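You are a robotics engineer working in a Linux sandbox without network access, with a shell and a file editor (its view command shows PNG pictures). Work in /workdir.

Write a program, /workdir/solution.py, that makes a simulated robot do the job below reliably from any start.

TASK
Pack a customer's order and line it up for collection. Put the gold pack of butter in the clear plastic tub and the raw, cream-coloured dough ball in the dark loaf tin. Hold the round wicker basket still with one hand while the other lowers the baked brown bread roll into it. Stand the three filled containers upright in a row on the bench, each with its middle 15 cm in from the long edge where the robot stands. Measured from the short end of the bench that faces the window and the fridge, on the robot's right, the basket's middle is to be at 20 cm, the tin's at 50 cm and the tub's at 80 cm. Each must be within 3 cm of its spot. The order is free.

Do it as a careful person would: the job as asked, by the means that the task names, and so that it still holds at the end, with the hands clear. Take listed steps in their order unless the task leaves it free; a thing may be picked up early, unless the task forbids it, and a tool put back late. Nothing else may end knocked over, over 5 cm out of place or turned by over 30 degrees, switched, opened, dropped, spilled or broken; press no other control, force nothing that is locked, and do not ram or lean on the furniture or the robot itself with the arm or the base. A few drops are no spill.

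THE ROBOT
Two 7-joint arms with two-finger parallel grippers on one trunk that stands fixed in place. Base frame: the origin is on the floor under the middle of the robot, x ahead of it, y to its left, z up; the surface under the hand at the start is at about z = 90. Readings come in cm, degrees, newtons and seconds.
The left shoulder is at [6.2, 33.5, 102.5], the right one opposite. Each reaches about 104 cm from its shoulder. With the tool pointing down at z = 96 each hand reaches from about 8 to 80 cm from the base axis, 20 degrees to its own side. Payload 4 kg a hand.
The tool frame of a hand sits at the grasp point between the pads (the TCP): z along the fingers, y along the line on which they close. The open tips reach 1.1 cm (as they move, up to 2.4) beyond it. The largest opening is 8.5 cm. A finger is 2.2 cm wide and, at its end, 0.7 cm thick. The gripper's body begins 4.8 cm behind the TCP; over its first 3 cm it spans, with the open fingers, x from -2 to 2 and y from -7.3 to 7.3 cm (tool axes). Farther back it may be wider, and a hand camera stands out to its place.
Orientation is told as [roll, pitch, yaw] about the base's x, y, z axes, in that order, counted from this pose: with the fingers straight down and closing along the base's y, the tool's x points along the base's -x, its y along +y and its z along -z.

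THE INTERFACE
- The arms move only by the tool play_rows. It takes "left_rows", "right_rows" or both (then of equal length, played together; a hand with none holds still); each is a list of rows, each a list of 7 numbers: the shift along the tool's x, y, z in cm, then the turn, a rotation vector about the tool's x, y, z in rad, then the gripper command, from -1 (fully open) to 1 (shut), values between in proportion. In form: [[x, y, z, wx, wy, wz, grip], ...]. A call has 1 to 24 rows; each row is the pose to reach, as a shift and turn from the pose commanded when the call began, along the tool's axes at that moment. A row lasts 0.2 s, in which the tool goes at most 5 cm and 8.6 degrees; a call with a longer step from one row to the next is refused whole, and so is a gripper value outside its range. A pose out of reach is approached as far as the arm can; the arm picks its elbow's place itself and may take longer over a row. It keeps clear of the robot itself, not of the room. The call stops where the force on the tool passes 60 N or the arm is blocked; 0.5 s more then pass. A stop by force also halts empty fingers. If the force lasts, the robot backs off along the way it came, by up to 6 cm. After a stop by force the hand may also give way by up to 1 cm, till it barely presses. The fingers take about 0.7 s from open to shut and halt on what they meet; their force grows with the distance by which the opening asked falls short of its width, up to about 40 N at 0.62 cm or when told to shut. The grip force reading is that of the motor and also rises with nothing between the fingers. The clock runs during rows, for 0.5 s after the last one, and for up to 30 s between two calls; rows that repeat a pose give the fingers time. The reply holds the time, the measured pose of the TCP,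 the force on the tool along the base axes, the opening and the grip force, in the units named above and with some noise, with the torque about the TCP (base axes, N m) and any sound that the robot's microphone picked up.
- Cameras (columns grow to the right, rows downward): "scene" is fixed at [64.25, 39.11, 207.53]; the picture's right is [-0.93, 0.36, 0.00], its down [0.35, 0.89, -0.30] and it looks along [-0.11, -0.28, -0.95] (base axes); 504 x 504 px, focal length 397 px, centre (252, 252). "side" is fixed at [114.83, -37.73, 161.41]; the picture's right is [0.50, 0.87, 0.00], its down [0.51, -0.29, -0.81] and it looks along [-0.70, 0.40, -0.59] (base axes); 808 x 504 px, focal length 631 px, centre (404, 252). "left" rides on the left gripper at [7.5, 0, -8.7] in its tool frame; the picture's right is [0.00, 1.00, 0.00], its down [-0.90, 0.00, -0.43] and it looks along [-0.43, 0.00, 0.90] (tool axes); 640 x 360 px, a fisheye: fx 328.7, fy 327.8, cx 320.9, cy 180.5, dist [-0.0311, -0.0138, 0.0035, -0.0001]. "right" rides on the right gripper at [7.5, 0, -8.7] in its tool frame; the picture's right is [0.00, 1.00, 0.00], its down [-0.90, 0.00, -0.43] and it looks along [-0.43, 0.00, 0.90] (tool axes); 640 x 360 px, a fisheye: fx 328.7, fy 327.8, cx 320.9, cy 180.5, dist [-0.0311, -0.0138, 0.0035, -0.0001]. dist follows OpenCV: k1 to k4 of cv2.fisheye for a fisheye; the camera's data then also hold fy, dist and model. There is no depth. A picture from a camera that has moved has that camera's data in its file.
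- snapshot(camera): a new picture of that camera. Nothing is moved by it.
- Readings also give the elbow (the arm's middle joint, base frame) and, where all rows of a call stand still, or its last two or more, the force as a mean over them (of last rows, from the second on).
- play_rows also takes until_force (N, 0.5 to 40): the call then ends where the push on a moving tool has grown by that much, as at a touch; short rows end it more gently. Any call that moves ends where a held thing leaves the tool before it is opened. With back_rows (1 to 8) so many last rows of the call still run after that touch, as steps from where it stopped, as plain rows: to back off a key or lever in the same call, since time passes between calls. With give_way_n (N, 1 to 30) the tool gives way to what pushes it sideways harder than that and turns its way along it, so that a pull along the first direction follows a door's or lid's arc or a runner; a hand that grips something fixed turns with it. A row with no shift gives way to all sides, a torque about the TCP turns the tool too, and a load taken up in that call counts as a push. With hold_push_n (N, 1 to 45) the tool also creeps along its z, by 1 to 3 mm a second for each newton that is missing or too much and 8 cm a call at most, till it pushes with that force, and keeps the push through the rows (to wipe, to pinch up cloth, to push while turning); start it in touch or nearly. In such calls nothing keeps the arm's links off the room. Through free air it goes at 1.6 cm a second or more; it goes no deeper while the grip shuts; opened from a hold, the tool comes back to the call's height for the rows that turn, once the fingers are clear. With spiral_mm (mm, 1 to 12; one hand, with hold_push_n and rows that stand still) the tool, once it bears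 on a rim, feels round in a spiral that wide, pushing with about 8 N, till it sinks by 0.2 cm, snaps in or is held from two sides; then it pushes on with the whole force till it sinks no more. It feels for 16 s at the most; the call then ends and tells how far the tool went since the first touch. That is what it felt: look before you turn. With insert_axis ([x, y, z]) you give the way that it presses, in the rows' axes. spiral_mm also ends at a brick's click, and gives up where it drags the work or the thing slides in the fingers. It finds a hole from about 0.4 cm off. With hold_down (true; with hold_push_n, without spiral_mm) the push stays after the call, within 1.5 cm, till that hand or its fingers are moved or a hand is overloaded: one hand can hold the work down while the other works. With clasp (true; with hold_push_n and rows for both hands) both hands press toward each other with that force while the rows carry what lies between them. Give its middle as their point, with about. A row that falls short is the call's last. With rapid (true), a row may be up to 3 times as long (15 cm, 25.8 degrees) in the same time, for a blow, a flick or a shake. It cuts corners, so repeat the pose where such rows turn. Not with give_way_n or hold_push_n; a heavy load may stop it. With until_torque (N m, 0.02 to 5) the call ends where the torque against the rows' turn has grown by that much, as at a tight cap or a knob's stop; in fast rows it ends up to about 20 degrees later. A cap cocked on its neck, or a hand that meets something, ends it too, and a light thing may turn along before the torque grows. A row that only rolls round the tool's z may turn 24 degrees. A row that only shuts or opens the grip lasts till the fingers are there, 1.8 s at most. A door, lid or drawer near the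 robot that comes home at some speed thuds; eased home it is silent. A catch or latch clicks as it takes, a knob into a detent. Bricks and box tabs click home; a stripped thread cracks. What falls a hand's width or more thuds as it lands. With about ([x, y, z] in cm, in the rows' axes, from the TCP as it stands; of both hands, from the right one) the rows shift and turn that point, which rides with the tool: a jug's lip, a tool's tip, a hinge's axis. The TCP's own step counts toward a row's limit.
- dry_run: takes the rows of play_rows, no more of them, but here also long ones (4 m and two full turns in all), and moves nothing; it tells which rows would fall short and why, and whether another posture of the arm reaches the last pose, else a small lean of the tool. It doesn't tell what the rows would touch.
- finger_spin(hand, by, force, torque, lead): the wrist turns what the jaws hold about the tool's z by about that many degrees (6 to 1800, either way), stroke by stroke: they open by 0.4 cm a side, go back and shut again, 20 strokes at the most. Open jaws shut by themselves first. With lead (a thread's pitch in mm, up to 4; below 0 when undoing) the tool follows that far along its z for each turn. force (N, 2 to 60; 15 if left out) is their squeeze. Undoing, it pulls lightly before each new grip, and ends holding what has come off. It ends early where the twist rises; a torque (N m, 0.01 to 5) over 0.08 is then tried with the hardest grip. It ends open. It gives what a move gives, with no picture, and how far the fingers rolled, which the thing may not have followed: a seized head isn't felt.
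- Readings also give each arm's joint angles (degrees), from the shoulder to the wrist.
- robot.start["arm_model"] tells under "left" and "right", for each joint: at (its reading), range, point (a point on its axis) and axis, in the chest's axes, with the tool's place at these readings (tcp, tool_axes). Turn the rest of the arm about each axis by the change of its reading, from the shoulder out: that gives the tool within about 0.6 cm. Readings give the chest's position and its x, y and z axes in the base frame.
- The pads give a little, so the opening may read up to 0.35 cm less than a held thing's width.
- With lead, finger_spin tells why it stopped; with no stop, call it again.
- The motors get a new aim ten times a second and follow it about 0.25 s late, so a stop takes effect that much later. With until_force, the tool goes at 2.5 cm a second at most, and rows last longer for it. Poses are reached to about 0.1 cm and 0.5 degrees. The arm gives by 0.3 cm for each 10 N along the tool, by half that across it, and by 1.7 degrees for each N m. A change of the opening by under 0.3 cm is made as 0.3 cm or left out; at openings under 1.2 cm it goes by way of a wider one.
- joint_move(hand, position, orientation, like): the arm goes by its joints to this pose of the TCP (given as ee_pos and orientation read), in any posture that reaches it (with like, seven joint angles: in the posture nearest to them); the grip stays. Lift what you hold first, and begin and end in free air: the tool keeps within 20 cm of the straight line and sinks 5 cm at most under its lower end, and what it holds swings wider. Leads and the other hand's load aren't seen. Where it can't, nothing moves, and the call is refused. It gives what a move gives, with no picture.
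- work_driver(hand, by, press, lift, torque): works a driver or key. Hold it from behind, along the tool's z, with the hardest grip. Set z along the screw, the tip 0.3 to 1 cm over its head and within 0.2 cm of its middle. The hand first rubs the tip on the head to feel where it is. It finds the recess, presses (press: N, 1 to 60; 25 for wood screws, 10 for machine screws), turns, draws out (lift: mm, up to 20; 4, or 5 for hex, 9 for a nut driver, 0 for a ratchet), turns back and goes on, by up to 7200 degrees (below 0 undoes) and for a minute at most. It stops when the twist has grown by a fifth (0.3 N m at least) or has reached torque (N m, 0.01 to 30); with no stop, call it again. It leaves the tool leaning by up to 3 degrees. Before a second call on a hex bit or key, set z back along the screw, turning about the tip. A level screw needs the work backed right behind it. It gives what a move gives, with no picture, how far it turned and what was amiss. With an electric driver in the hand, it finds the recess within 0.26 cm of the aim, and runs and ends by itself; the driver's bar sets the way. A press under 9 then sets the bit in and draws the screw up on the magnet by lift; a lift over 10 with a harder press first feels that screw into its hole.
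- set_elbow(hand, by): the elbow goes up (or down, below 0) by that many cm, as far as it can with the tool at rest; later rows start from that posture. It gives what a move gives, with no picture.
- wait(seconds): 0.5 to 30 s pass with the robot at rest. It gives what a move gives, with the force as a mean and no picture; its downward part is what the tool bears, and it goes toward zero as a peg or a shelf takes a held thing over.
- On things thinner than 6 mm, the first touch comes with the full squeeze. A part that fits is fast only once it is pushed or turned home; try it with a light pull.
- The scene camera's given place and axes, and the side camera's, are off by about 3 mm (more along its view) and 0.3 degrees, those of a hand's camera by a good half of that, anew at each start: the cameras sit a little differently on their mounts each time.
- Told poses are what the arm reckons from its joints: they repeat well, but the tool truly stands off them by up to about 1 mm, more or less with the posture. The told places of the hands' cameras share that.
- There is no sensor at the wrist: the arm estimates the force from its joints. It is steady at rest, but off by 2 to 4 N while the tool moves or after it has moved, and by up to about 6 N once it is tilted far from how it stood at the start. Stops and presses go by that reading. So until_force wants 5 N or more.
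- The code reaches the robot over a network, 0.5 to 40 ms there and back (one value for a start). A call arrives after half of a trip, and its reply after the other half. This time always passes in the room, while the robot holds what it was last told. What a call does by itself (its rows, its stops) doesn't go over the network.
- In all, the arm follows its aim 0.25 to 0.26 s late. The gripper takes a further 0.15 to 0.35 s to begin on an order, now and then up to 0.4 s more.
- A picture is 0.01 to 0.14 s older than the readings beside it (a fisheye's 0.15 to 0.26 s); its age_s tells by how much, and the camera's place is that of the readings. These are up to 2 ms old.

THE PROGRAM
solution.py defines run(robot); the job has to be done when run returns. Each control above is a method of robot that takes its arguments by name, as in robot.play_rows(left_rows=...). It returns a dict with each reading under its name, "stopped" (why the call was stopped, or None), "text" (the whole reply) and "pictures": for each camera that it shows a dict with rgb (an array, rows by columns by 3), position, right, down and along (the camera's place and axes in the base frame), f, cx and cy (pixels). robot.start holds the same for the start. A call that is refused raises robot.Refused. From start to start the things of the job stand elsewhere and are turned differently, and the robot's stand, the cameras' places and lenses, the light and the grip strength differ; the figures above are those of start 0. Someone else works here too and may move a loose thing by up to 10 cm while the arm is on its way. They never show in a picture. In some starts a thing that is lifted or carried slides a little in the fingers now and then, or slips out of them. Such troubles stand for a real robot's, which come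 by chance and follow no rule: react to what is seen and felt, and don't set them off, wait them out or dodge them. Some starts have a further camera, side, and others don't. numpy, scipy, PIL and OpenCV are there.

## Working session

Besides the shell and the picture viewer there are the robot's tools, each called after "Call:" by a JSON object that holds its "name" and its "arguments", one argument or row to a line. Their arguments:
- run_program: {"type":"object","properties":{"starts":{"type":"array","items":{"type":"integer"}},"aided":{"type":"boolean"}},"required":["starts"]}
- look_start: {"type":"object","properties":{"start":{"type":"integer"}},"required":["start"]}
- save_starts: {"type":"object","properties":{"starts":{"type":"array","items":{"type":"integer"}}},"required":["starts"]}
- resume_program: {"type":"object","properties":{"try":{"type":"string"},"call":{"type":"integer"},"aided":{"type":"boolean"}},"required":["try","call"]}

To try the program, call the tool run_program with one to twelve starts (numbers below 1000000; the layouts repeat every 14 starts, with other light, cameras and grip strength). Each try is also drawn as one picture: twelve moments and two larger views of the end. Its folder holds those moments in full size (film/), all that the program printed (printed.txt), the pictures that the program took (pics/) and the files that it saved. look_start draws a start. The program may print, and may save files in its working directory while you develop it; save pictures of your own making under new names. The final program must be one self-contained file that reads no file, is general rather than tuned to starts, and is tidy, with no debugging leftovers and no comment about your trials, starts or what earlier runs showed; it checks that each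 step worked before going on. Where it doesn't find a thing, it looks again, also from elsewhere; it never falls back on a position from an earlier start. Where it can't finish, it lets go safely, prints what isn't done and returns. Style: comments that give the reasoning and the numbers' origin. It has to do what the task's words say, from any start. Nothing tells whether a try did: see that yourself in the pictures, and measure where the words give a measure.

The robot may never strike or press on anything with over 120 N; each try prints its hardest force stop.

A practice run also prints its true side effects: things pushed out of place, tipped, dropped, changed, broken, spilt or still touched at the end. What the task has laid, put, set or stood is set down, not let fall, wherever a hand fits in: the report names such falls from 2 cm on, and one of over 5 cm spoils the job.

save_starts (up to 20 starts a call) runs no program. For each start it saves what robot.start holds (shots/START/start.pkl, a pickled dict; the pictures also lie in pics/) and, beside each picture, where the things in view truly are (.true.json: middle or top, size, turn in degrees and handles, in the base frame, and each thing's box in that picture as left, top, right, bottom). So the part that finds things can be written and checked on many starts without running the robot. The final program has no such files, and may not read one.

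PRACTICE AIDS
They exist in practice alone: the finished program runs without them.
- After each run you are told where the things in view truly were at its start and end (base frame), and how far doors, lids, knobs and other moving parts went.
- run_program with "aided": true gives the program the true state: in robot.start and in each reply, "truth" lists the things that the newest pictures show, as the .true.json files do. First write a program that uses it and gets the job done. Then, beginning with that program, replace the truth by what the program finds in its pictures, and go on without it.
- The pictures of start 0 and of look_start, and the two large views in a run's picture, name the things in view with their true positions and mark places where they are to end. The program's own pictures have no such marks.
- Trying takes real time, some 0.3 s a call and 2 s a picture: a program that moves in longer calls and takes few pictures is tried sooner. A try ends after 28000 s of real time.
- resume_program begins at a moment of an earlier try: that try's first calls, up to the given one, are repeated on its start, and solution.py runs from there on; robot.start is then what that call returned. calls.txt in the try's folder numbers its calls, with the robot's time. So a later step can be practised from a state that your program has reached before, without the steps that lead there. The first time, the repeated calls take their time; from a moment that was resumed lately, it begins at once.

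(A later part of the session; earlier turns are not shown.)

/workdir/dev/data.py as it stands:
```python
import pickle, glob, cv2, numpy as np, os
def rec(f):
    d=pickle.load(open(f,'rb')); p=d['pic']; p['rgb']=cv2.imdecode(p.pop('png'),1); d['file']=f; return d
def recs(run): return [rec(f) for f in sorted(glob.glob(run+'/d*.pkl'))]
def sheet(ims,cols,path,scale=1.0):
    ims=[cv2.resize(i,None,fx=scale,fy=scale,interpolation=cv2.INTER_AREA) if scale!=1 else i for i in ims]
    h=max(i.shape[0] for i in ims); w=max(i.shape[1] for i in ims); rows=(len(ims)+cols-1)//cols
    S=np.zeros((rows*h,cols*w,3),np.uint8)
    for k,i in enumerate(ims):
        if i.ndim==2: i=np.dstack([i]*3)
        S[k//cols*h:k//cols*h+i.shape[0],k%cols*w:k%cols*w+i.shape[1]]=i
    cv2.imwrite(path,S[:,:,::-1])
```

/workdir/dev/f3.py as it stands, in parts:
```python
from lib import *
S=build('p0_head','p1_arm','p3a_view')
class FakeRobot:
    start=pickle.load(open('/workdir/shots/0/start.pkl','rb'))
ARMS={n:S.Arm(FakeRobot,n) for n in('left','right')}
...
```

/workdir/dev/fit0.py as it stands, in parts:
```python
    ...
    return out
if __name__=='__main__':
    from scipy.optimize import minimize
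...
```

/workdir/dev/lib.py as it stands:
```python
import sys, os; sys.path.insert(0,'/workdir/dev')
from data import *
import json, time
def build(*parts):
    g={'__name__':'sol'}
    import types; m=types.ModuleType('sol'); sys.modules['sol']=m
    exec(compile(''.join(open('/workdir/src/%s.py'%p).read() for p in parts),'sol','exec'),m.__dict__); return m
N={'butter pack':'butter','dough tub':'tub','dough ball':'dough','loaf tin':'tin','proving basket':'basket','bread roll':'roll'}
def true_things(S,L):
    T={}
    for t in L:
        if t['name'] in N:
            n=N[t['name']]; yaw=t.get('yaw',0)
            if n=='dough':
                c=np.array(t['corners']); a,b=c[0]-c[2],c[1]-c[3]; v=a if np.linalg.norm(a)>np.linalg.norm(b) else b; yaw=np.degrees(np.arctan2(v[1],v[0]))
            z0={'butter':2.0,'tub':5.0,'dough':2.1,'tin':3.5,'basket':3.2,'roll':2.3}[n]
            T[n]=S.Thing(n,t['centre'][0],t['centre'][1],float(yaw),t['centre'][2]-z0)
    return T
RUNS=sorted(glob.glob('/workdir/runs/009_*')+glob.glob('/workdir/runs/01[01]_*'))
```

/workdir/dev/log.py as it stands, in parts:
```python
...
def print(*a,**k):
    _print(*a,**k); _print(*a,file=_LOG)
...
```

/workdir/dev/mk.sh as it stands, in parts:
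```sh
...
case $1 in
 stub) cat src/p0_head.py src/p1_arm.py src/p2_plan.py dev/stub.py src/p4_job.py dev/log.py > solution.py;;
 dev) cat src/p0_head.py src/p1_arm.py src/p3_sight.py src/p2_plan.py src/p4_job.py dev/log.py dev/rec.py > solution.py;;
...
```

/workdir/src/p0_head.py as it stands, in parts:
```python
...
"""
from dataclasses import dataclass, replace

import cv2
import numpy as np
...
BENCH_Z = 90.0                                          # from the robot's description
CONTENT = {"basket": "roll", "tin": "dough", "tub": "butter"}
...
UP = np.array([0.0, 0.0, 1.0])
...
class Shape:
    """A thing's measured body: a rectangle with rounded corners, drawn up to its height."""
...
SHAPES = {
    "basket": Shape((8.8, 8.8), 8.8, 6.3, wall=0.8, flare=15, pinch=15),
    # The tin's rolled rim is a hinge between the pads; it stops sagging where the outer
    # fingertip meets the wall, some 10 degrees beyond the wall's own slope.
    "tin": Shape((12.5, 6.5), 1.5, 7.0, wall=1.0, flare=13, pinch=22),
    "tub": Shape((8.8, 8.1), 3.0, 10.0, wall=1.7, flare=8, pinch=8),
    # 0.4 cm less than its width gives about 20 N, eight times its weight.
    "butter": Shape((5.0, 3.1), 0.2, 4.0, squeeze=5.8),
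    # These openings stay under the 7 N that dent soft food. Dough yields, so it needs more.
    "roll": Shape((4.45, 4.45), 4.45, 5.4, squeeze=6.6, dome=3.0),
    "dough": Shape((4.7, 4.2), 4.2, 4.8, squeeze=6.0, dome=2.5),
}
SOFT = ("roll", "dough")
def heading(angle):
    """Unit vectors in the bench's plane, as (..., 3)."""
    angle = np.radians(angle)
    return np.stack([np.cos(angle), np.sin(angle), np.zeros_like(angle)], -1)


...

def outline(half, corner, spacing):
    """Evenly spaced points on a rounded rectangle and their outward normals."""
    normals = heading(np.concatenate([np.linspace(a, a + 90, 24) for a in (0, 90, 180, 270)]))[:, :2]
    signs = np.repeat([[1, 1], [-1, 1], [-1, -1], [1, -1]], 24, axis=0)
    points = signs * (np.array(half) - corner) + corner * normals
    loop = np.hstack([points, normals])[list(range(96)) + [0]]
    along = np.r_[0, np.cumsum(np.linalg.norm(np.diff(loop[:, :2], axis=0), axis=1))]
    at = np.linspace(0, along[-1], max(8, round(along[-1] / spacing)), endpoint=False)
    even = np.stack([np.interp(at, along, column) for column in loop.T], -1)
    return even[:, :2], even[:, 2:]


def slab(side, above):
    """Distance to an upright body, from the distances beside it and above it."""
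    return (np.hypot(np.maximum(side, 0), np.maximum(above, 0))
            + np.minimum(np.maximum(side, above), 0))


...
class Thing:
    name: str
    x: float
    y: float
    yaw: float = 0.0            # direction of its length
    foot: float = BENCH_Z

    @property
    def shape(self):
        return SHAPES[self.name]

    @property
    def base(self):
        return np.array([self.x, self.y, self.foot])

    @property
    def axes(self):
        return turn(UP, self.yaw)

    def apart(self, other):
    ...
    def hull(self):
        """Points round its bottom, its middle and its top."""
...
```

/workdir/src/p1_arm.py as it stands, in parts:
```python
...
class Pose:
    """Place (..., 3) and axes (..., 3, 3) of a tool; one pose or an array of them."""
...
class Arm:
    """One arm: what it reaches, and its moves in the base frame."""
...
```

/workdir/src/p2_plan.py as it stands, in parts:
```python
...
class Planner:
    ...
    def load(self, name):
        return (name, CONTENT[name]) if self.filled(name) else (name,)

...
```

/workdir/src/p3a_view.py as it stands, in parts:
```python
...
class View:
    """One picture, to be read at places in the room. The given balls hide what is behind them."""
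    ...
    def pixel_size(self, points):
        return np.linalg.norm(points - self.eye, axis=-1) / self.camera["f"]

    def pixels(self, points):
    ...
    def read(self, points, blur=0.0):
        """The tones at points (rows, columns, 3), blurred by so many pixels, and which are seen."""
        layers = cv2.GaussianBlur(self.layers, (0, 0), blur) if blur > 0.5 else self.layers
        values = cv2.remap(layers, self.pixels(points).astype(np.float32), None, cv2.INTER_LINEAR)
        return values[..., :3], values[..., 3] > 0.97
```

```bash
cd /workdir && python3 - <<'E'
s=open('src/p0_head.py').read()
s=s.replace('''    "butter": Shape((5.0, 3.1), 0.2, 4.0, squeeze=5.8),
''','''    "butter": Shape((5.0, 3.1), 0.2, 4.0, squeeze=5.8),
    "butter on its side": Shape((5.0, 2.0), 0.2, 6.2, squeeze=3.6),     # as it may land if it slips
    "butter on its end": Shape((3.1, 2.0), 0.2, 10.0, squeeze=3.6),
''')
s=s.replace('''    foot: float = BENCH_Z

    @property
    def shape(self):
        return SHAPES[self.name]
''','''    foot: float = BENCH_Z
    stance: str = ""            # where it doesn't lie as usual

    @property
    def shape(self):
        return SHAPES[self.name + self.stance]
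''')
open('src/p0_head.py','w').write(s)
E
cat > src/p3b_match.py <<'E'


@dataclass(frozen=True)
class Look:
    """How a thing shows in a picture."""
    mix: tuple          # of the tones, such that the mixture is higher on the thing than round it
    full: float         # more of it tells no more, and would only bring out the thing's own pattern
    faint: float        # a step of this size across its outline counts as half of a sure sign
    period: float       # the turn after which it looks the same; 0 for round things
    colour: float       # the least mixture that is found just inside its outline


LOOKS = {
    "tin": Look((-0.5, 0, -2), 0.75, 0.2, 180, 0.3),         # dark and grey
    "butter": Look((0, 0, 1), 0.6, 0.2, 180, 0.15),          # far more yellow than wood
    "roll": Look((-0.3, 3, 0), 9, 0.1, 0, 0.1),              # redder
    "dough": Look((1, -3, 1.3), 9, 0.1, 180, -0.2),          # lighter, and less red than even flour
    "basket": Look((1, 0, 0), 9, 0.05, 0, -9),               # its rim is a light line
    "tub": Look((-1, -1, -1), 9, 0.04, 180, -9),             # greys what is behind it a little
}


@cache
def body(name):
    """Points whose outline is what the cameras see of a thing, in its own axes."""
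    shape = SHAPES[name]
    if name == "basket":        # the middle of its topmost cane
        rings = [(6.2, (8.55, 8.55), 8.55)]
    elif name == "tub":         # its lip alone, for the walls hardly show
        rings = [(10.0, (8.75, 8.1), 3.7)]
    elif name == "tin":
        rings = [(0.0, (10.0, 4.5), 1.0), (6.7, (12.0, 6.25), 1.3)]
    elif name in SOFT:          # a dome that is widest 1.3 cm up
        rings = [(1.3 + np.sin(a) * (shape.height - 1.0 if a > 0 else 1.3),
                  np.cos(a) * np.array(shape.half), np.cos(a) * shape.corner)
                 for a in np.radians([-60, -30, 0, 15, 30, 45, 60, 75])]
    else:
        rings = [(z, shape.half, shape.corner) for z in (0.15, shape.height - 0.15)]
    return np.vstack([np.c_[points, np.full(len(points), z)] for z, half, corner in rings
                      for points in [outline(half, corner, 0.5)[0]]])


def contour_height(thing):
    return thing.foot + (body(thing.name)[-1, 2] if thing.name in CONTENT else thing.shape.height / 2)


def contour(thing, eye, count):
    """Evenly spaced points on a thing's outline as seen from eye, and their outward normals."""
    z = contour_height(thing)
    rays = body(thing.name + thing.stance) @ thing.axes.T + thing.base - eye
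    flat = eye + rays * ((z - eye[2]) / rays[:, 2:])
    loop = flat[cv2.convexHull(flat[:, :2].astype(np.float32), returnPoints=False).ravel()]
    points = evenly(loop, count)
    normals = np.cross(np.roll(points, -1, 0) - np.roll(points, 1, 0), UP)
    return points, normals / np.linalg.norm(normals, axis=1, keepdims=True)


def sureness(step, look):
    """From -1 to 1. A bold edge counts little more than a faint one, so that a whole faint outline
    beats a part of some other thing's."""
    return step / (np.abs(step) + look.faint)


def blur_for(view, thing):
    """In cm; it grows with the distance as the error of a camera's calibration does."""
    return 0.1 + 0.002 * np.linalg.norm(thing.base - view.eye)


ACROSS = np.linspace(-3.2, 3.2, 81)     # where a picture is read across an outline


def crossings(view, thing):
    """Lines across a thing's outline: how each moves with the thing, how sure an edge is along it,
    the mixture along it, and what of it is seen."""
    look, spacing = LOOKS[thing.name], ACROSS[1] - ACROSS[0]
    points, normals = contour(thing, view.eye, 240)
    tones, seen = view.read(points[:, None] + ACROSS[:, None] * normals[:, None])
    # Each three neighbouring lines are merged, against the grain of the picture.
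    mixture = np.minimum(tones @ look.mix, look.full).reshape(80, 3, -1).mean(1)
    width = blur_for(view, thing) / spacing
    seen = ndimage.minimum_filter1d(seen.reshape(80, 3, -1).all(1), 1 + 2 * round(1.5 * width))
    if thing.name == "basket":
        width = np.hypot(width, 0.2 / spacing)
        step = -2.0 * width ** 2 * ndimage.gaussian_filter1d(mixture, width, order=2)
    else:
        step = -2.5 * width * ndimage.gaussian_filter1d(mixture, width, order=1)
    points, normals = points[1::3], normals[1::3]
    moves = np.c_[normals[:, :2], np.radians(np.cross(points - thing.base, normals)[:, 2])]
    return moves, sureness(step, look) * seen, mixture, seen


@dataclass(frozen=True)
class Match:
    thing: Thing
    sure: float     # mean sureness of its outline, where that is seen
    seen: float     # the largest part of its outline that one picture shows
    colour: float


def fit(views, thing, reach=1.6):
    """Shift and turn a thing until its outline lies on the edges in the pictures."""
    twist = {"roll": 0, "basket": 0, "dough": 12}.get(thing.name, 5)
    for scale in (1.0, 0.4, 0.15):
        shifts, turns = np.linspace(-reach, reach, 15), np.unique(np.linspace(-twist, twist, 7))
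        trials = scale * np.stack(np.meshgrid(shifts, shifts, turns), -1).reshape(-1, 3)
        sums, shown, weights, colours = np.zeros(len(trials)), [], [], []
        for view in views:
            moves, sure, mixture, seen = crossings(view, thing)
            at = np.clip((trials @ moves.T - ACROSS[0]) / (ACROSS[1] - ACROSS[0]), 0, len(ACROSS) - 1.001)
            line, index = np.arange(len(moves)), at.astype(int)
            weight = view.pixel_size(thing.base) ** -0.5    # a nearer picture tells more
            sums += weight * (sure[line, index] + (at - index) * np.diff(sure)[line, index]).mean(1)
            inside = (-1.2 < ACROSS) & (ACROSS < -0.4) & seen
            shown.append(seen[:, len(ACROSS) // 2].mean())
            weights.append(weight * shown[-1] + 1e-9)
            colours.append(mixture[inside].mean() if inside.any() else 0.0)
        # Along a side whose ends aren't seen nothing tells its place, and it stays where it is.
        best = np.argmax(sums / sum(weights) - 0.01 * np.hypot(trials[:, 0], trials[:, 1]))
        dx, dy, dyaw = trials[best]
        thing = replace(thing, x=thing.x + dx, y=thing.y + dy, yaw=thing.yaw + dyaw)
    return Match(thing, sums[best] / sum(weights), max(shown), np.average(colours, weights=weights))
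E
python3 - <<'E'
s=open('/workdir/src/p0_head.py').read()
old=s[s.index("def outline(half"):s.index("def slab(")]
new='''def evenly(loop, count):
    """So many rows at even distances along a closed line; its first two columns are x and y."""
    loop = np.vstack([loop, loop[:1]])
    along = np.r_[0, np.cumsum(np.linalg.norm(np.diff(loop[:, :2], axis=0), axis=1))]
    at = np.linspace(0, along[-1], count, endpoint=False)
    return np.stack([np.interp(at, along, column) for column in loop.T], -1)


def outline(half, corner, spacing):
    """Evenly spaced points on a rounded rectangle and their outward normals."""
    normals = heading(np.concatenate([np.linspace(a, a + 90, 24) for a in (0, 90, 180, 270)]))[:, :2]
    signs = np.repeat([[1, 1], [-1, 1], [-1, -1], [1, -1]], 24, axis=0)
    points = signs * (np.array(half) - corner) + corner * normals
    length = 4 * sum(half) - (8 - 2 * np.pi) * corner
    even = evenly(np.hstack([points, normals]), max(8, round(length / spacing)))
    return even[:, :2], even[:, 2:]


'''
s=s.replace(old,new).replace("from dataclasses import dataclass, replace\n","from dataclasses import dataclass, replace\nfrom functools import cache\n")
open('/workdir/src/p0_head.py','w').write(s)
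E
python3 --version
cat > dev/ev.py <<'E'
from lib import *
from dataclasses import replace
S=build('p0_head','p1_arm','p3a_view','p3b_match')
class FakeRobot:
    start=pickle.load(open('/workdir/shots/0/start.pkl','rb'))
ARMS={n:S.Arm(FakeRobot,n) for n in('left','right')}
def balls(d):
    B=[ARMS[n].balls(S.Pose(a[0],a[1]),a[2],np.array(a[3])) for n,a in d['arms'].items()]
    return np.vstack([b[0] for b in B]),np.concatenate([b[1] for b in B])
def view_of(d,name=None):
    T=true_things(S,d['truth']); B=balls(d); held=False
    for k in('butter','dough','roll'):
        if k in T and k!=name and T[k].foot>91.5 and d['cam'] in d['arms'] and np.linalg.norm(T[k].base-d['arms'][d['cam']][0])<6:
            B=np.vstack([B[0],T[k].hull(),T[k].base+[0,0,2.5]]),np.r_[B[1],np.full(len(T[k].hull()),.6),2.6]; held=True
    return S.View(d['pic'],B),T,held
def cases(name):
    out=[]
    for run in RUNS:
        for d in recs(run):
            if d['tag']=='inspect' and d['name']==name and not(run.endswith('start6') and int(d['file'][-7:-4])>42):
                v,T,held=view_of(d,name)
                if name in T:
                    t=T[name]
                    if name=='dough' and t.foot<90.3: t=replace(t,yaw=-24.)
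                    d['pic']['rgb']=None; out.append((v,t,d['file'][14:],held,d))
    return out
def errors(C,name,seed=0,show=None):
    rng=np.random.default_rng(seed); E=[]
    for v,t,f,held,d in C:
        g=replace(t,x=t.x+rng.uniform(-.9,.9),y=t.y+rng.uniform(-.9,.9),yaw=t.yaw+rng.uniform(-3,3))
        m=S.fit([v],g); o=m.thing; a=d['arms'][d['cam']][1]; e=o.base-t.base; to=(t.base-v.eye); to=to[:2]/to[2]
        E.append([e[0],e[1],o.yaw-t.yaw if S.LOOKS[name].period else 0,e@a[:,0],e@a[:,1],e[:2]@to/max(to@to,.05),m.sure,m.seen,m.colour])
        if show and np.hypot(*e[:2])>show: print('  ',f,held,np.round(E[-1],2))
    return np.array(E)
np.set_printoptions(linewidth=200,suppress=True,precision=2)
if __name__=='__main__':
    for name in sys.argv[1:]:
        C=cases(name)
        if name in S.SOFT: C=[c for c in C if c[1].foot<90.3]
        t=time.time(); E=errors(C,name,show=.75); print(name,len(E),'%.3f s'%((time.time()-t)/len(E)),'x y yaw tx ty h sure seen col\n  mean',E.mean(0),'\n  sd  ',E.std(0),'\n  min ',E.min(0),'\n  max ',E.max(0))
E
(python3 dev/ev.py tin tub basket > tmp/o1.txt 2>&1 &  python3 dev/ev.py butter roll dough > tmp/o2.txt 2>&1; wait); cat tmp/o1.txt tmp/o2.txt | cut -c1-220
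```

```text
Python 3.13.15
   009_start1/d017.pkl False [-0.36  0.68 -0.09 -0.36 -0.63 -1.27  0.63  0.7   0.72]
   009_start1/d018.pkl False [-2.24  0.6   0.56 -2.24 -0.56 -2.53  0.47  0.71  0.72]
   010_start12/d017.pkl False [-0.68 -0.58  0.25 -0.68  0.54 -1.37  0.62  0.66  0.73]
   010_start12/d018.pkl False [-1.41 -0.69 -1.16 -1.41  0.63 -1.98  0.48  0.66  0.74]
   010_start12/d019.pkl False [-2.02 -0.38 -0.78 -2.02  0.36 -2.17  0.47  0.8   0.75]
   010_start12/d021.pkl False [ 1.03 -0.7  -0.1   0.64 -1.03 -1.25  0.46  0.94  0.73]
   010_start12/d025.pkl True [ 0.84 -0.45 -0.35  0.42 -0.84  1.22  0.58  0.55  0.73]
   010_start13/d021.pkl False [ 0.98  0.52 -0.57  0.47  0.98 -1.    0.48  0.96  0.73]
   010_start13/d025.pkl True [ 0.89  0.34 -0.4   0.31  0.89  0.91  0.56  0.54  0.71]
   010_start2/d018.pkl False [-1.35  0.34  1.56 -1.35 -0.31 -1.48  0.52  0.65  0.73]
   010_start2/d019.pkl False [-0.7   0.45  0.68 -0.7  -0.42 -1.23  0.54  0.69  0.75]
   010_start7/d017.pkl False [-0.62  0.91  0.29 -0.62 -0.84 -1.82  0.63  0.68  0.73]
   010_start7/d018.pkl False [-0.55  0.8   0.78 -0.55 -0.74 -1.43  0.58  0.61  0.73]
   010_start7/d019.pkl False [-0.4   0.92  0.36 -0.41 -0.85 -1.68  0.56  0.68  0.75]
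   010_start8/d025.pkl False [ 0.99 -0.2  -0.4  -0.18  0.99 -0.32  0.48  0.85  0.74]
   010_start9/d019.pkl False [-1.16  0.39  0.01 -1.16 -0.37 -1.51  0.53  0.7   0.74]
   010_start9/d025.pkl False [ 0.65 -0.49 -0.61  0.45 -0.65 -0.92  0.48  0.91  0.71]
   011_start10/d025.pkl False [-0.99  0.26 -0.24 -0.99 -0.23 -1.17  0.51  0.71  0.73]
   011_start11/d023.pkl False [-0.52  0.75 -0.04 -0.52 -0.7  -1.51  0.62  0.71  0.74]
   011_start11/d024.pkl False [-1.32  0.75  2.37 -1.32 -0.7  -1.98  0.57  0.66  0.74]
   011_start11/d025.pkl False [-0.24  0.73  0.33 -0.24 -0.68 -1.26  0.51  0.71  0.74]
   011_start11/d027.pkl False [ 0.76 -0.71 -0.34 -0.69  0.76 -1.14  0.46  0.85  0.72]
   011_start11/d031.pkl True [ 0.88  0.04 -0.6   0.04  0.88  0.09  0.48  0.66  0.72]
   011_start14/d023.pkl False [-1.   -0.43  0.09 -1.    0.4  -1.41  0.61  0.69  0.72]
   011_start14/d024.pkl False [-0.87 -0.37 -0.35 -0.87  0.35 -1.15  0.61  0.64  0.73]
   011_start14/d034.pkl False [ 0.75 -0.4  -0.07  0.37 -0.74 -0.69  0.47  0.91  0.73]
   011_start22/d023.pkl False [-0.88 -0.38 -0.86 -0.88  0.35 -1.25  0.59  0.69  0.73]
   011_start22/d024.pkl False [-1.14 -0.41 -1.12 -1.14  0.38 -1.41  0.52  0.65  0.74]
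   011_start22/d034.pkl False [ 0.58 -0.49  0.91 -0.47  0.58 -0.8   0.44  0.85  0.71]
   011_start23/d023.pkl False [-0.78  0.68  0.51 -0.78 -0.63 -1.57  0.6   0.7   0.72]
   011_start23/d024.pkl False [-1.19  0.59  2.07 -1.19 -0.55 -1.66  0.58  0.65  0.72]
   011_start23/d034.pkl False [ 0.91 -0.35  0.01  0.32 -0.91 -0.59  0.47  0.9   0.72]
   011_start23/d038.pkl True [ 0.69 -0.38 -0.18  0.34 -0.69  1.04  0.57  0.52  0.72]
   011_start3/d024.pkl False [ 1.8   0.19 -0.83  1.8  -0.18  1.42  0.52  0.72  0.7 ]
   011_start4/d023.pkl False [-0.84 -0.46 -0.87 -0.84  0.42 -1.33  0.62  0.69  0.71]
   011_start4/d024.pkl False [-0.94 -0.62 -1.21 -0.94  0.58 -1.52  0.63  0.64  0.72]
   011_start47/d023.pkl False [-0.8   0.46  1.21 -0.8  -0.43 -1.3   0.59  0.68  0.74]
   011_start47/d034.pkl False [ 0.84  0.47  0.74  0.43  0.84 -0.76  0.48  0.9   0.73]
   011_start47/d038.pkl True [0.94 0.37 0.52 0.34 0.93 1.08 0.55 0.52 0.71]
   011_start59/d023.pkl False [-0.89 -0.41 -1.42 -0.89  0.38 -1.3   0.6   0.7   0.73]
   011_start59/d024.pkl False [-0.86 -0.27 -1.23 -0.86  0.25 -1.02  0.54  0.62  0.73]
   011_start6/d023.pkl False [-0.45  0.61  0.34 -0.45 -0.56 -1.24  0.61  0.69  0.71]
   011_start6/d024.pkl False [-0.89  0.63  1.17 -0.88 -0.59 -1.47  0.61  0.64  0.69]
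   011_start6/d025.pkl False [-1.1   0.67  0.22 -1.1  -0.62 -1.87  0.53  0.7   0.74]
tin 94 0.017 s x y yaw tx ty h sure seen col
  mean [-0.09  0.13  0.07 -0.25 -0.03 -0.62  0.54  0.7   0.73] 
  sd   [0.75 0.41 0.73 0.62 0.53 0.84 0.06 0.12 0.01] 
  min  [-2.24 -0.71 -1.42 -2.24 -1.03 -2.53  0.4   0.49  0.69] 
  max  [1.8  0.92 2.37 1.8  0.99 1.42 0.68 0.96 0.75]
   009_start1/d032.pkl False [ 0.78  0.11  0.35  0.78 -0.11  2.72  0.37  0.82  0.19]
   010_start8/d036.pkl True [-2.08 -0.11 -0.33  0.1   2.08  0.31  0.35  0.6   0.7 ]
   010_start9/d022.pkl False [ 1.    0.08 -1.4  -0.23 -0.97 -1.83  0.27  0.81  0.08]
   011_start14/d050.pkl False [-1.64  0.1   1.6  -1.64 -0.07 -5.72  0.39  0.79  0.41]
   011_start22/d045.pkl True [-1.35 -0.13 -2.08  0.12  1.35  0.41  0.36  0.6   0.57]
   011_start23/d029.pkl False [ 0.73 -0.28  1.22  0.28 -0.72 -1.04  0.55  0.9   0.09]
   011_start23/d041.pkl False [-1.24  0.03  0.3  -1.24 -0.03 -4.31  0.38  0.79  0.49]
tub 103 0.014 s x y yaw tx ty h sure seen col
  mean [-0.   -0.    0.04  0.03 -0.05 -0.02  0.6   0.81  0.12] 
  sd   [0.41 0.18 1.03 0.29 0.33 0.96 0.1  0.12 0.11] 
  min  [-2.08 -0.45 -6.08 -1.64 -0.97 -5.72  0.27  0.31 -0.01] 
  max  [1.   0.54 4.5  0.78 2.08 2.72 0.74 0.91 0.7 ]
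   011_start6/d010.pkl False [ 0.6  -0.56  0.   -0.49 -0.37 -0.54  0.52  0.88 -0.24]
basket 95 0.009 s x y yaw tx ty h sure seen col
  mean [ 0.23  0.    0.    0.12 -0.06 -0.02  0.71  0.83 -0.31] 
  sd   [0.23 0.2  0.   0.25 0.24 0.39 0.07 0.06 0.11] 
  min  [-0.54 -0.56  0.   -0.49 -0.6  -1.16  0.41  0.72 -0.56] 
  max  [ 0.7   0.42  0.    0.66  0.46  0.88  0.82  1.   -0.09]
butter 60 0.014 s x y yaw tx ty h sure seen col
  mean [ 0.06  0.06 -0.69  0.07 -0.06  0.24  0.53  1.    0.48] 
  sd   [0.17 0.14 1.33 0.17 0.13 0.54 0.03 0.   0.02] 
  min  [-0.39 -0.24 -2.18 -0.4  -0.35 -1.4   0.47  1.    0.42] 
  max  [0.47 0.38 4.04 0.47 0.19 1.59 0.6  1.   0.54]
   011_start10/d012.pkl False [-0.26 -0.72  0.    0.7   0.07  0.73  0.62  1.    0.6 ]
   011_start35/d015.pkl False [ 0.58 -0.85  0.   -0.86 -0.19 -0.99  0.46  1.    0.73]
roll 38 0.009 s x y yaw tx ty h sure seen col
  mean [ 0.02 -0.12  0.    0.06 -0.02  0.05  0.64  1.    0.67] 
  sd   [0.21 0.27 0.   0.3  0.13 0.34 0.09 0.   0.13] 
  min  [-0.39 -0.85  0.   -0.86 -0.28 -0.99  0.43  1.    0.23] 
  max  [0.58 0.32 0.   0.7  0.24 0.73 0.75 1.   0.82]
dough 38 0.021 s x y yaw tx ty h sure seen col
  mean [ 0.26 -0.14 -2.6   0.13  0.01 -0.18  0.67  1.    0.1 ] 
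  sd   [0.2  0.14 2.19 0.31 0.12 0.57 0.06 0.   0.06] 
  min  [-0.09 -0.44 -9.25 -0.67 -0.35 -1.22  0.47  1.   -0.03] 
  max  [0.62 0.34 1.99 0.67 0.28 1.12 0.75 1.   0.18]
```

```bash
cd /workdir && cat > dev/ov.py <<'E'
from ev import *
def overlay(d,ts,cols=((0,255,0),(255,0,0))):
    v,T,held=view_of(d); im=cv2.resize(d['pic']['rgb'],None,fx=1.4,fy=1.4,interpolation=cv2.INTER_CUBIC)
    for t,c in zip(ts,cols):
        for u in v.pixels(S.contour(t,v.eye,120)[0]): cv2.circle(im,tuple(np.round((u+.5)*1.4-.5).astype(int).clip(-999,9999).tolist()),1,c,-1)
    return im
if __name__=='__main__':
    name=sys.argv[1]; ims=[]
    for f in sys.argv[2:]:
        d=rec('/workdir/runs/'+f+'.pkl'); v,T,_=view_of(d,name); m=S.fit([v],T[name]); ims.append(overlay(d,[T[name],m.thing]))
    sheet(ims,2,'/workdir/tmp/a.png')
E
python3 dev/ov.py tin 010_start7/d017 010_start7/d018 010_start13/d021 011_start47/d034 011_start23/d024 010_start12/d019
```

```text
(no output)
```

View /workdir/tmp/a.png

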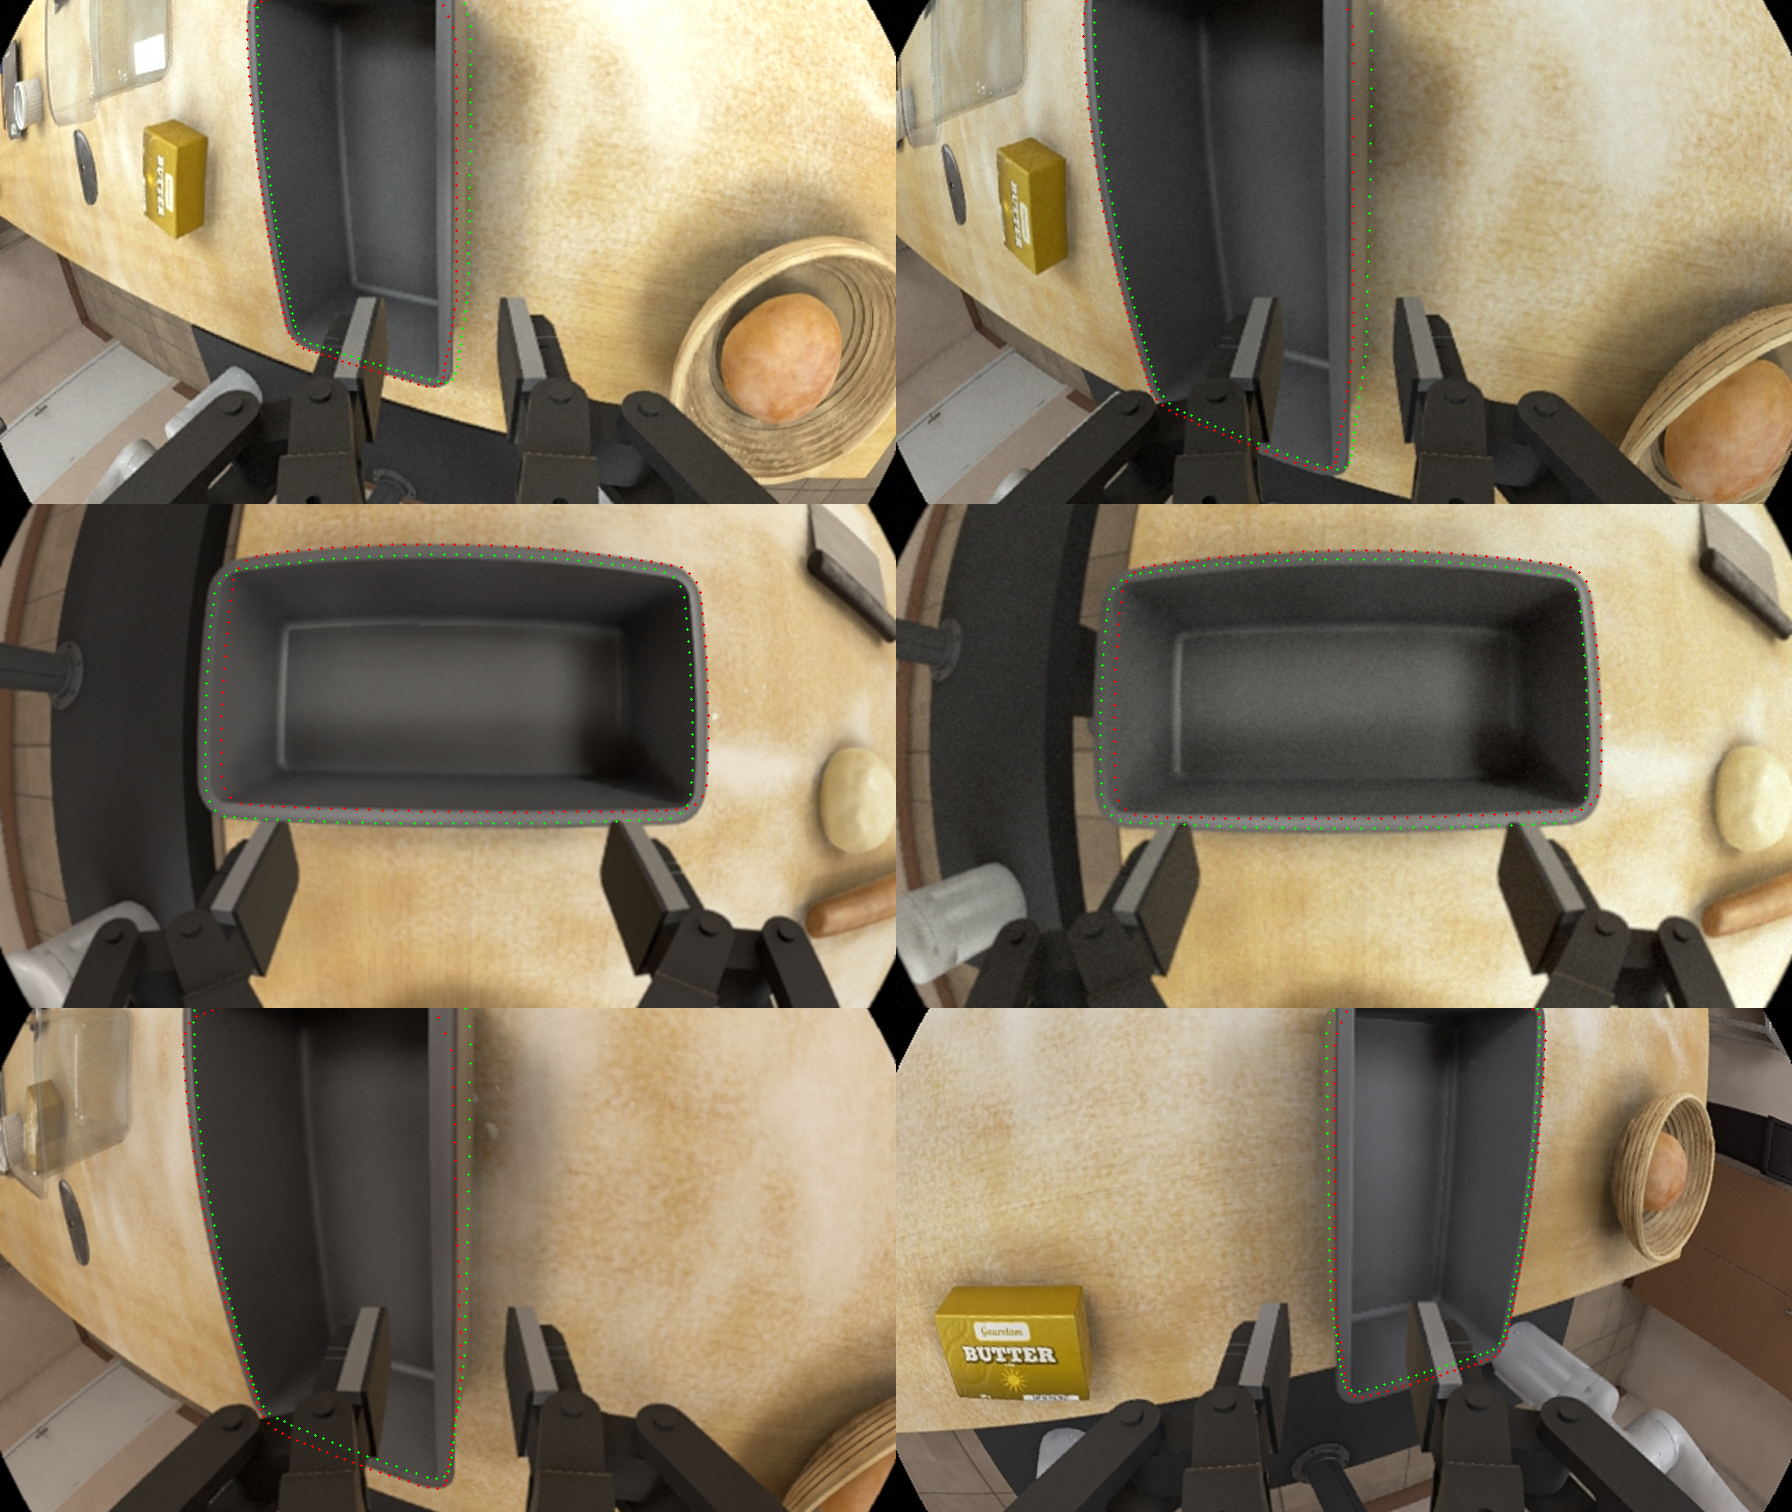

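```bash
cd /workdir && sed -i 's/rings = \[(0.0, (10.0, 4.5), 1.0), (6.7, (12.0, 6.25), 1.3)\]/rings = [(0.0, (9.6, 3.6), 1.0), (6.7, (12.55, 6.55), 1.7)]/' src/p3b_match.py && python3 dev/ev.py tin | cut -c1-200 && python3 dev/ov.py tub 009_start1/d032 010_start8/d036 010_start9/d022 011_start14/d050 011_start22/d045 011_start23/d041
```

```text
   010_start2/d019.pkl False [-1.29  0.13  0.02 -1.29 -0.13 -1.22  0.52  0.69  0.75]
   010_start8/d017.pkl False [ 0.85  0.12  0.3   0.85 -0.12  0.86  0.64  0.66  0.73]
   010_start8/d018.pkl False [ 1.72  0.12  0.3   1.72 -0.11  1.53  0.59  0.56  0.74]
   010_start9/d019.pkl False [-1.04  0.03  0.01 -1.04 -0.03 -0.88  0.54  0.66  0.74]
   011_start10/d024.pkl False [-1.06 -0.27 -0.31 -1.06  0.25 -0.52  0.49  0.64  0.68]
   011_start14/d025.pkl False [ 1.08  0.03  0.21  1.08 -0.03  0.89  0.55  0.66  0.75]
   011_start23/d025.pkl False [ 0.89  0.13  0.43  0.89 -0.12  0.52  0.54  0.65  0.75]
   011_start3/d024.pkl False [ 1.22  0.25 -0.33  1.22 -0.23  1.05  0.59  0.7   0.71]
   011_start35/d025.pkl False [ 0.86 -0.07  0.08  0.86  0.06  0.78  0.55  0.65  0.74]
   011_start47/d024.pkl False [ 0.93 -0.01  0.31  0.93  0.01  0.76  0.6   0.59  0.74]
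   011_start5/d023.pkl False [ 0.89  0.12  0.35  0.89 -0.11  0.53  0.61  0.66  0.73]
   011_start5/d024.pkl False [-2.08  0.04 -0.11 -2.08 -0.04 -1.73  0.52  0.62  0.73]
   011_start5/d025.pkl False [-1.14 -0.12 -0.05 -1.14  0.12 -0.73  0.52  0.68  0.74]
tin 94 0.014 s x y yaw tx ty h sure seen col
  mean [ 0.05  0.05 -0.03  0.03 -0.07 -0.08  0.58  0.68  0.73] 
  sd   [0.53 0.19 0.45 0.52 0.21 0.53 0.06 0.11 0.02] 
  min  [-2.08 -0.35 -1.07 -2.08 -0.56 -1.73  0.46  0.51  0.68] 
  max  [1.72 0.51 1.31 1.72 0.43 1.53 0.7  0.9  0.75]
```

View /workdir/tmp/a.png

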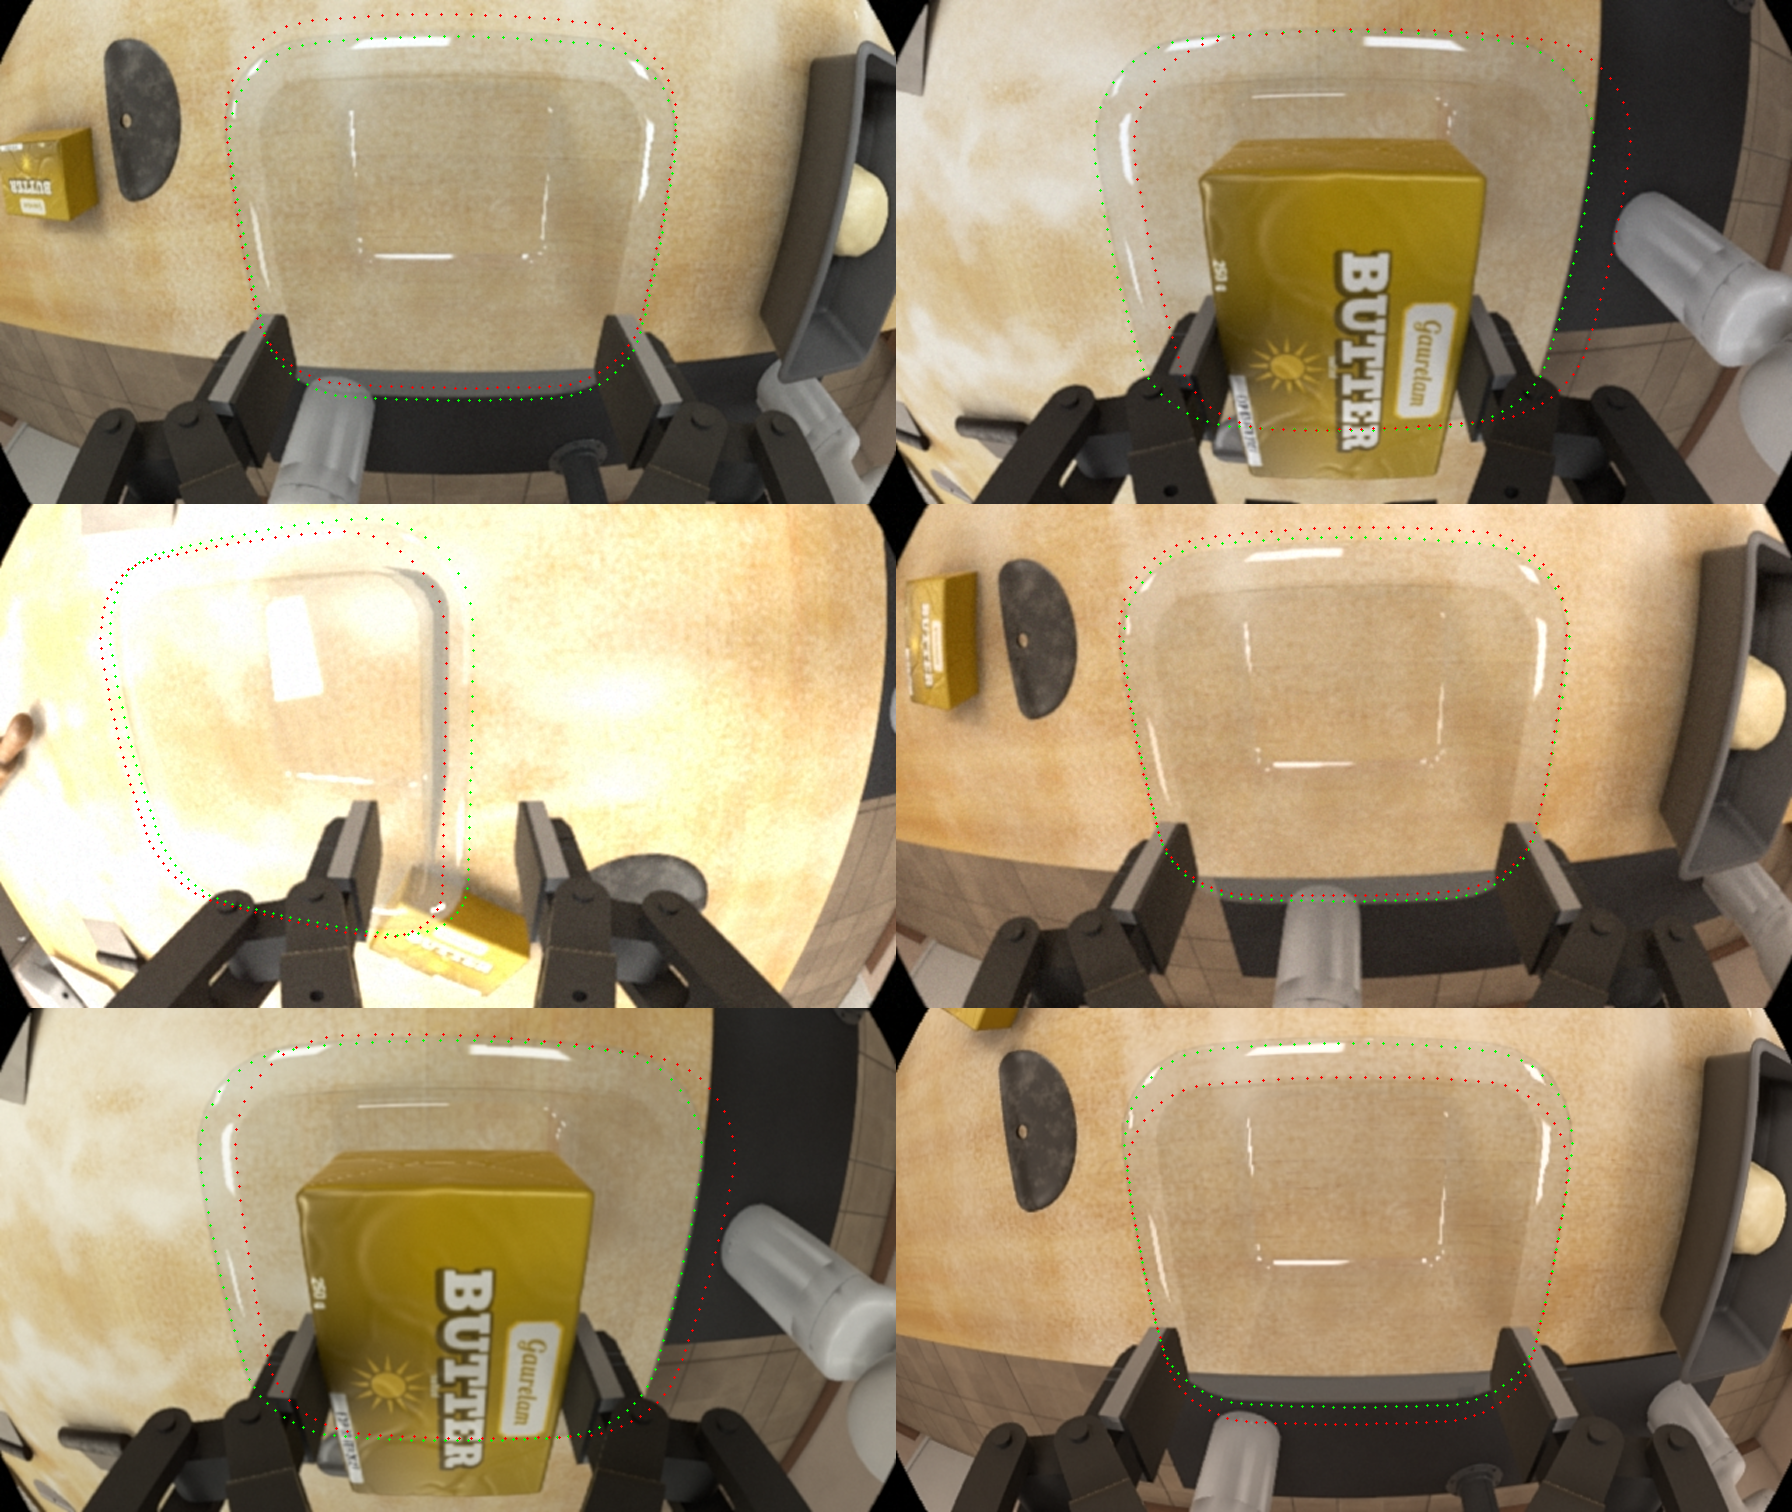

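```bash
cd /workdir && cat > dev/f5.py <<'E'
from ev import *
from scipy import ndimage
ims=[]
for name,half,corner,zs in(('tub',(8.75,8.1),3.7,np.arange(10.6,-.5,-.2)),('basket',(8.55,8.55),8.55,np.arange(7,-.5,-.15))):
    C=cases(name)[::2]; p,n=S.outline(half,corner,.5); off=np.arange(-5,1.5,.05)
    A=np.zeros((4,len(zs),len(off))); Wt=np.zeros((len(zs),len(off)))
    for v,t,f,held,d in C:
        for k,z in enumerate(zs):
            Q=p[:,None]+off[:,None]*n[:,None]; P=np.concatenate([Q,np.full(Q.shape[:2]+(1,),z)],-1)@t.axes.T+t.base
            tones,seen=v.read(P); seen=ndimage.minimum_filter1d(seen,9)
            for c,s in enumerate((-tones[...,0],-tones[...,1]-tones[...,2],-np.sqrt((.6*(tones[...,0]+.1))**2+(tones[...,1]+tones[...,2]+.5)**2))):
                g=-ndimage.gaussian_filter1d(s,2.5,order=1)*2.5*2.5; g=g/(np.abs(g)+.03); A[c,k]+=(g*seen).sum(0)
                if c==0: A[3,k]+=(np.abs(g)*seen).sum(0)
            Wt[k]+=seen.sum(0)
    A/=Wt; A[3]-=.3
    for a in A:
        im=np.clip(128+a*250,0,255).astype(np.uint8); im=cv2.resize(im,(len(off)*3,len(zs)*6),interpolation=cv2.INTER_NEAREST); im=np.dstack([im]*3)
        for o in range(-5,2): im[::6,int((o+5)/.05*3)]=(255,0,0)
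        for z in range(0,11,2):
            k=int((zs[0]-z)/(zs[0]-zs[1])*6)
            if 0<=k<im.shape[0]: im[k,::6]=(255,0,0)
        ims.append(im); k=np.unravel_index(a.argmax(),a.shape); print(name,'max %.2f at z %.1f off %.2f'%(a.max(),zs[k[0]],off[k[1]]))
sheet(ims,4,'tmp/a.png')
E
python3 dev/f5.py
```

```text
tub max 0.29 at z 3.4 off -1.70
tub max 0.36 at z 9.6 off -0.00
tub max 0.40 at z 9.8 off -0.00
tub max 0.24 at z 9.8 off -1.45
basket max 0.57 at z 6.1 off -0.35
basket max 0.14 at z 2.5 off -4.85
basket max 0.15 at z 2.5 off -4.85
basket max 0.48 at z 5.5 off 0.15
```

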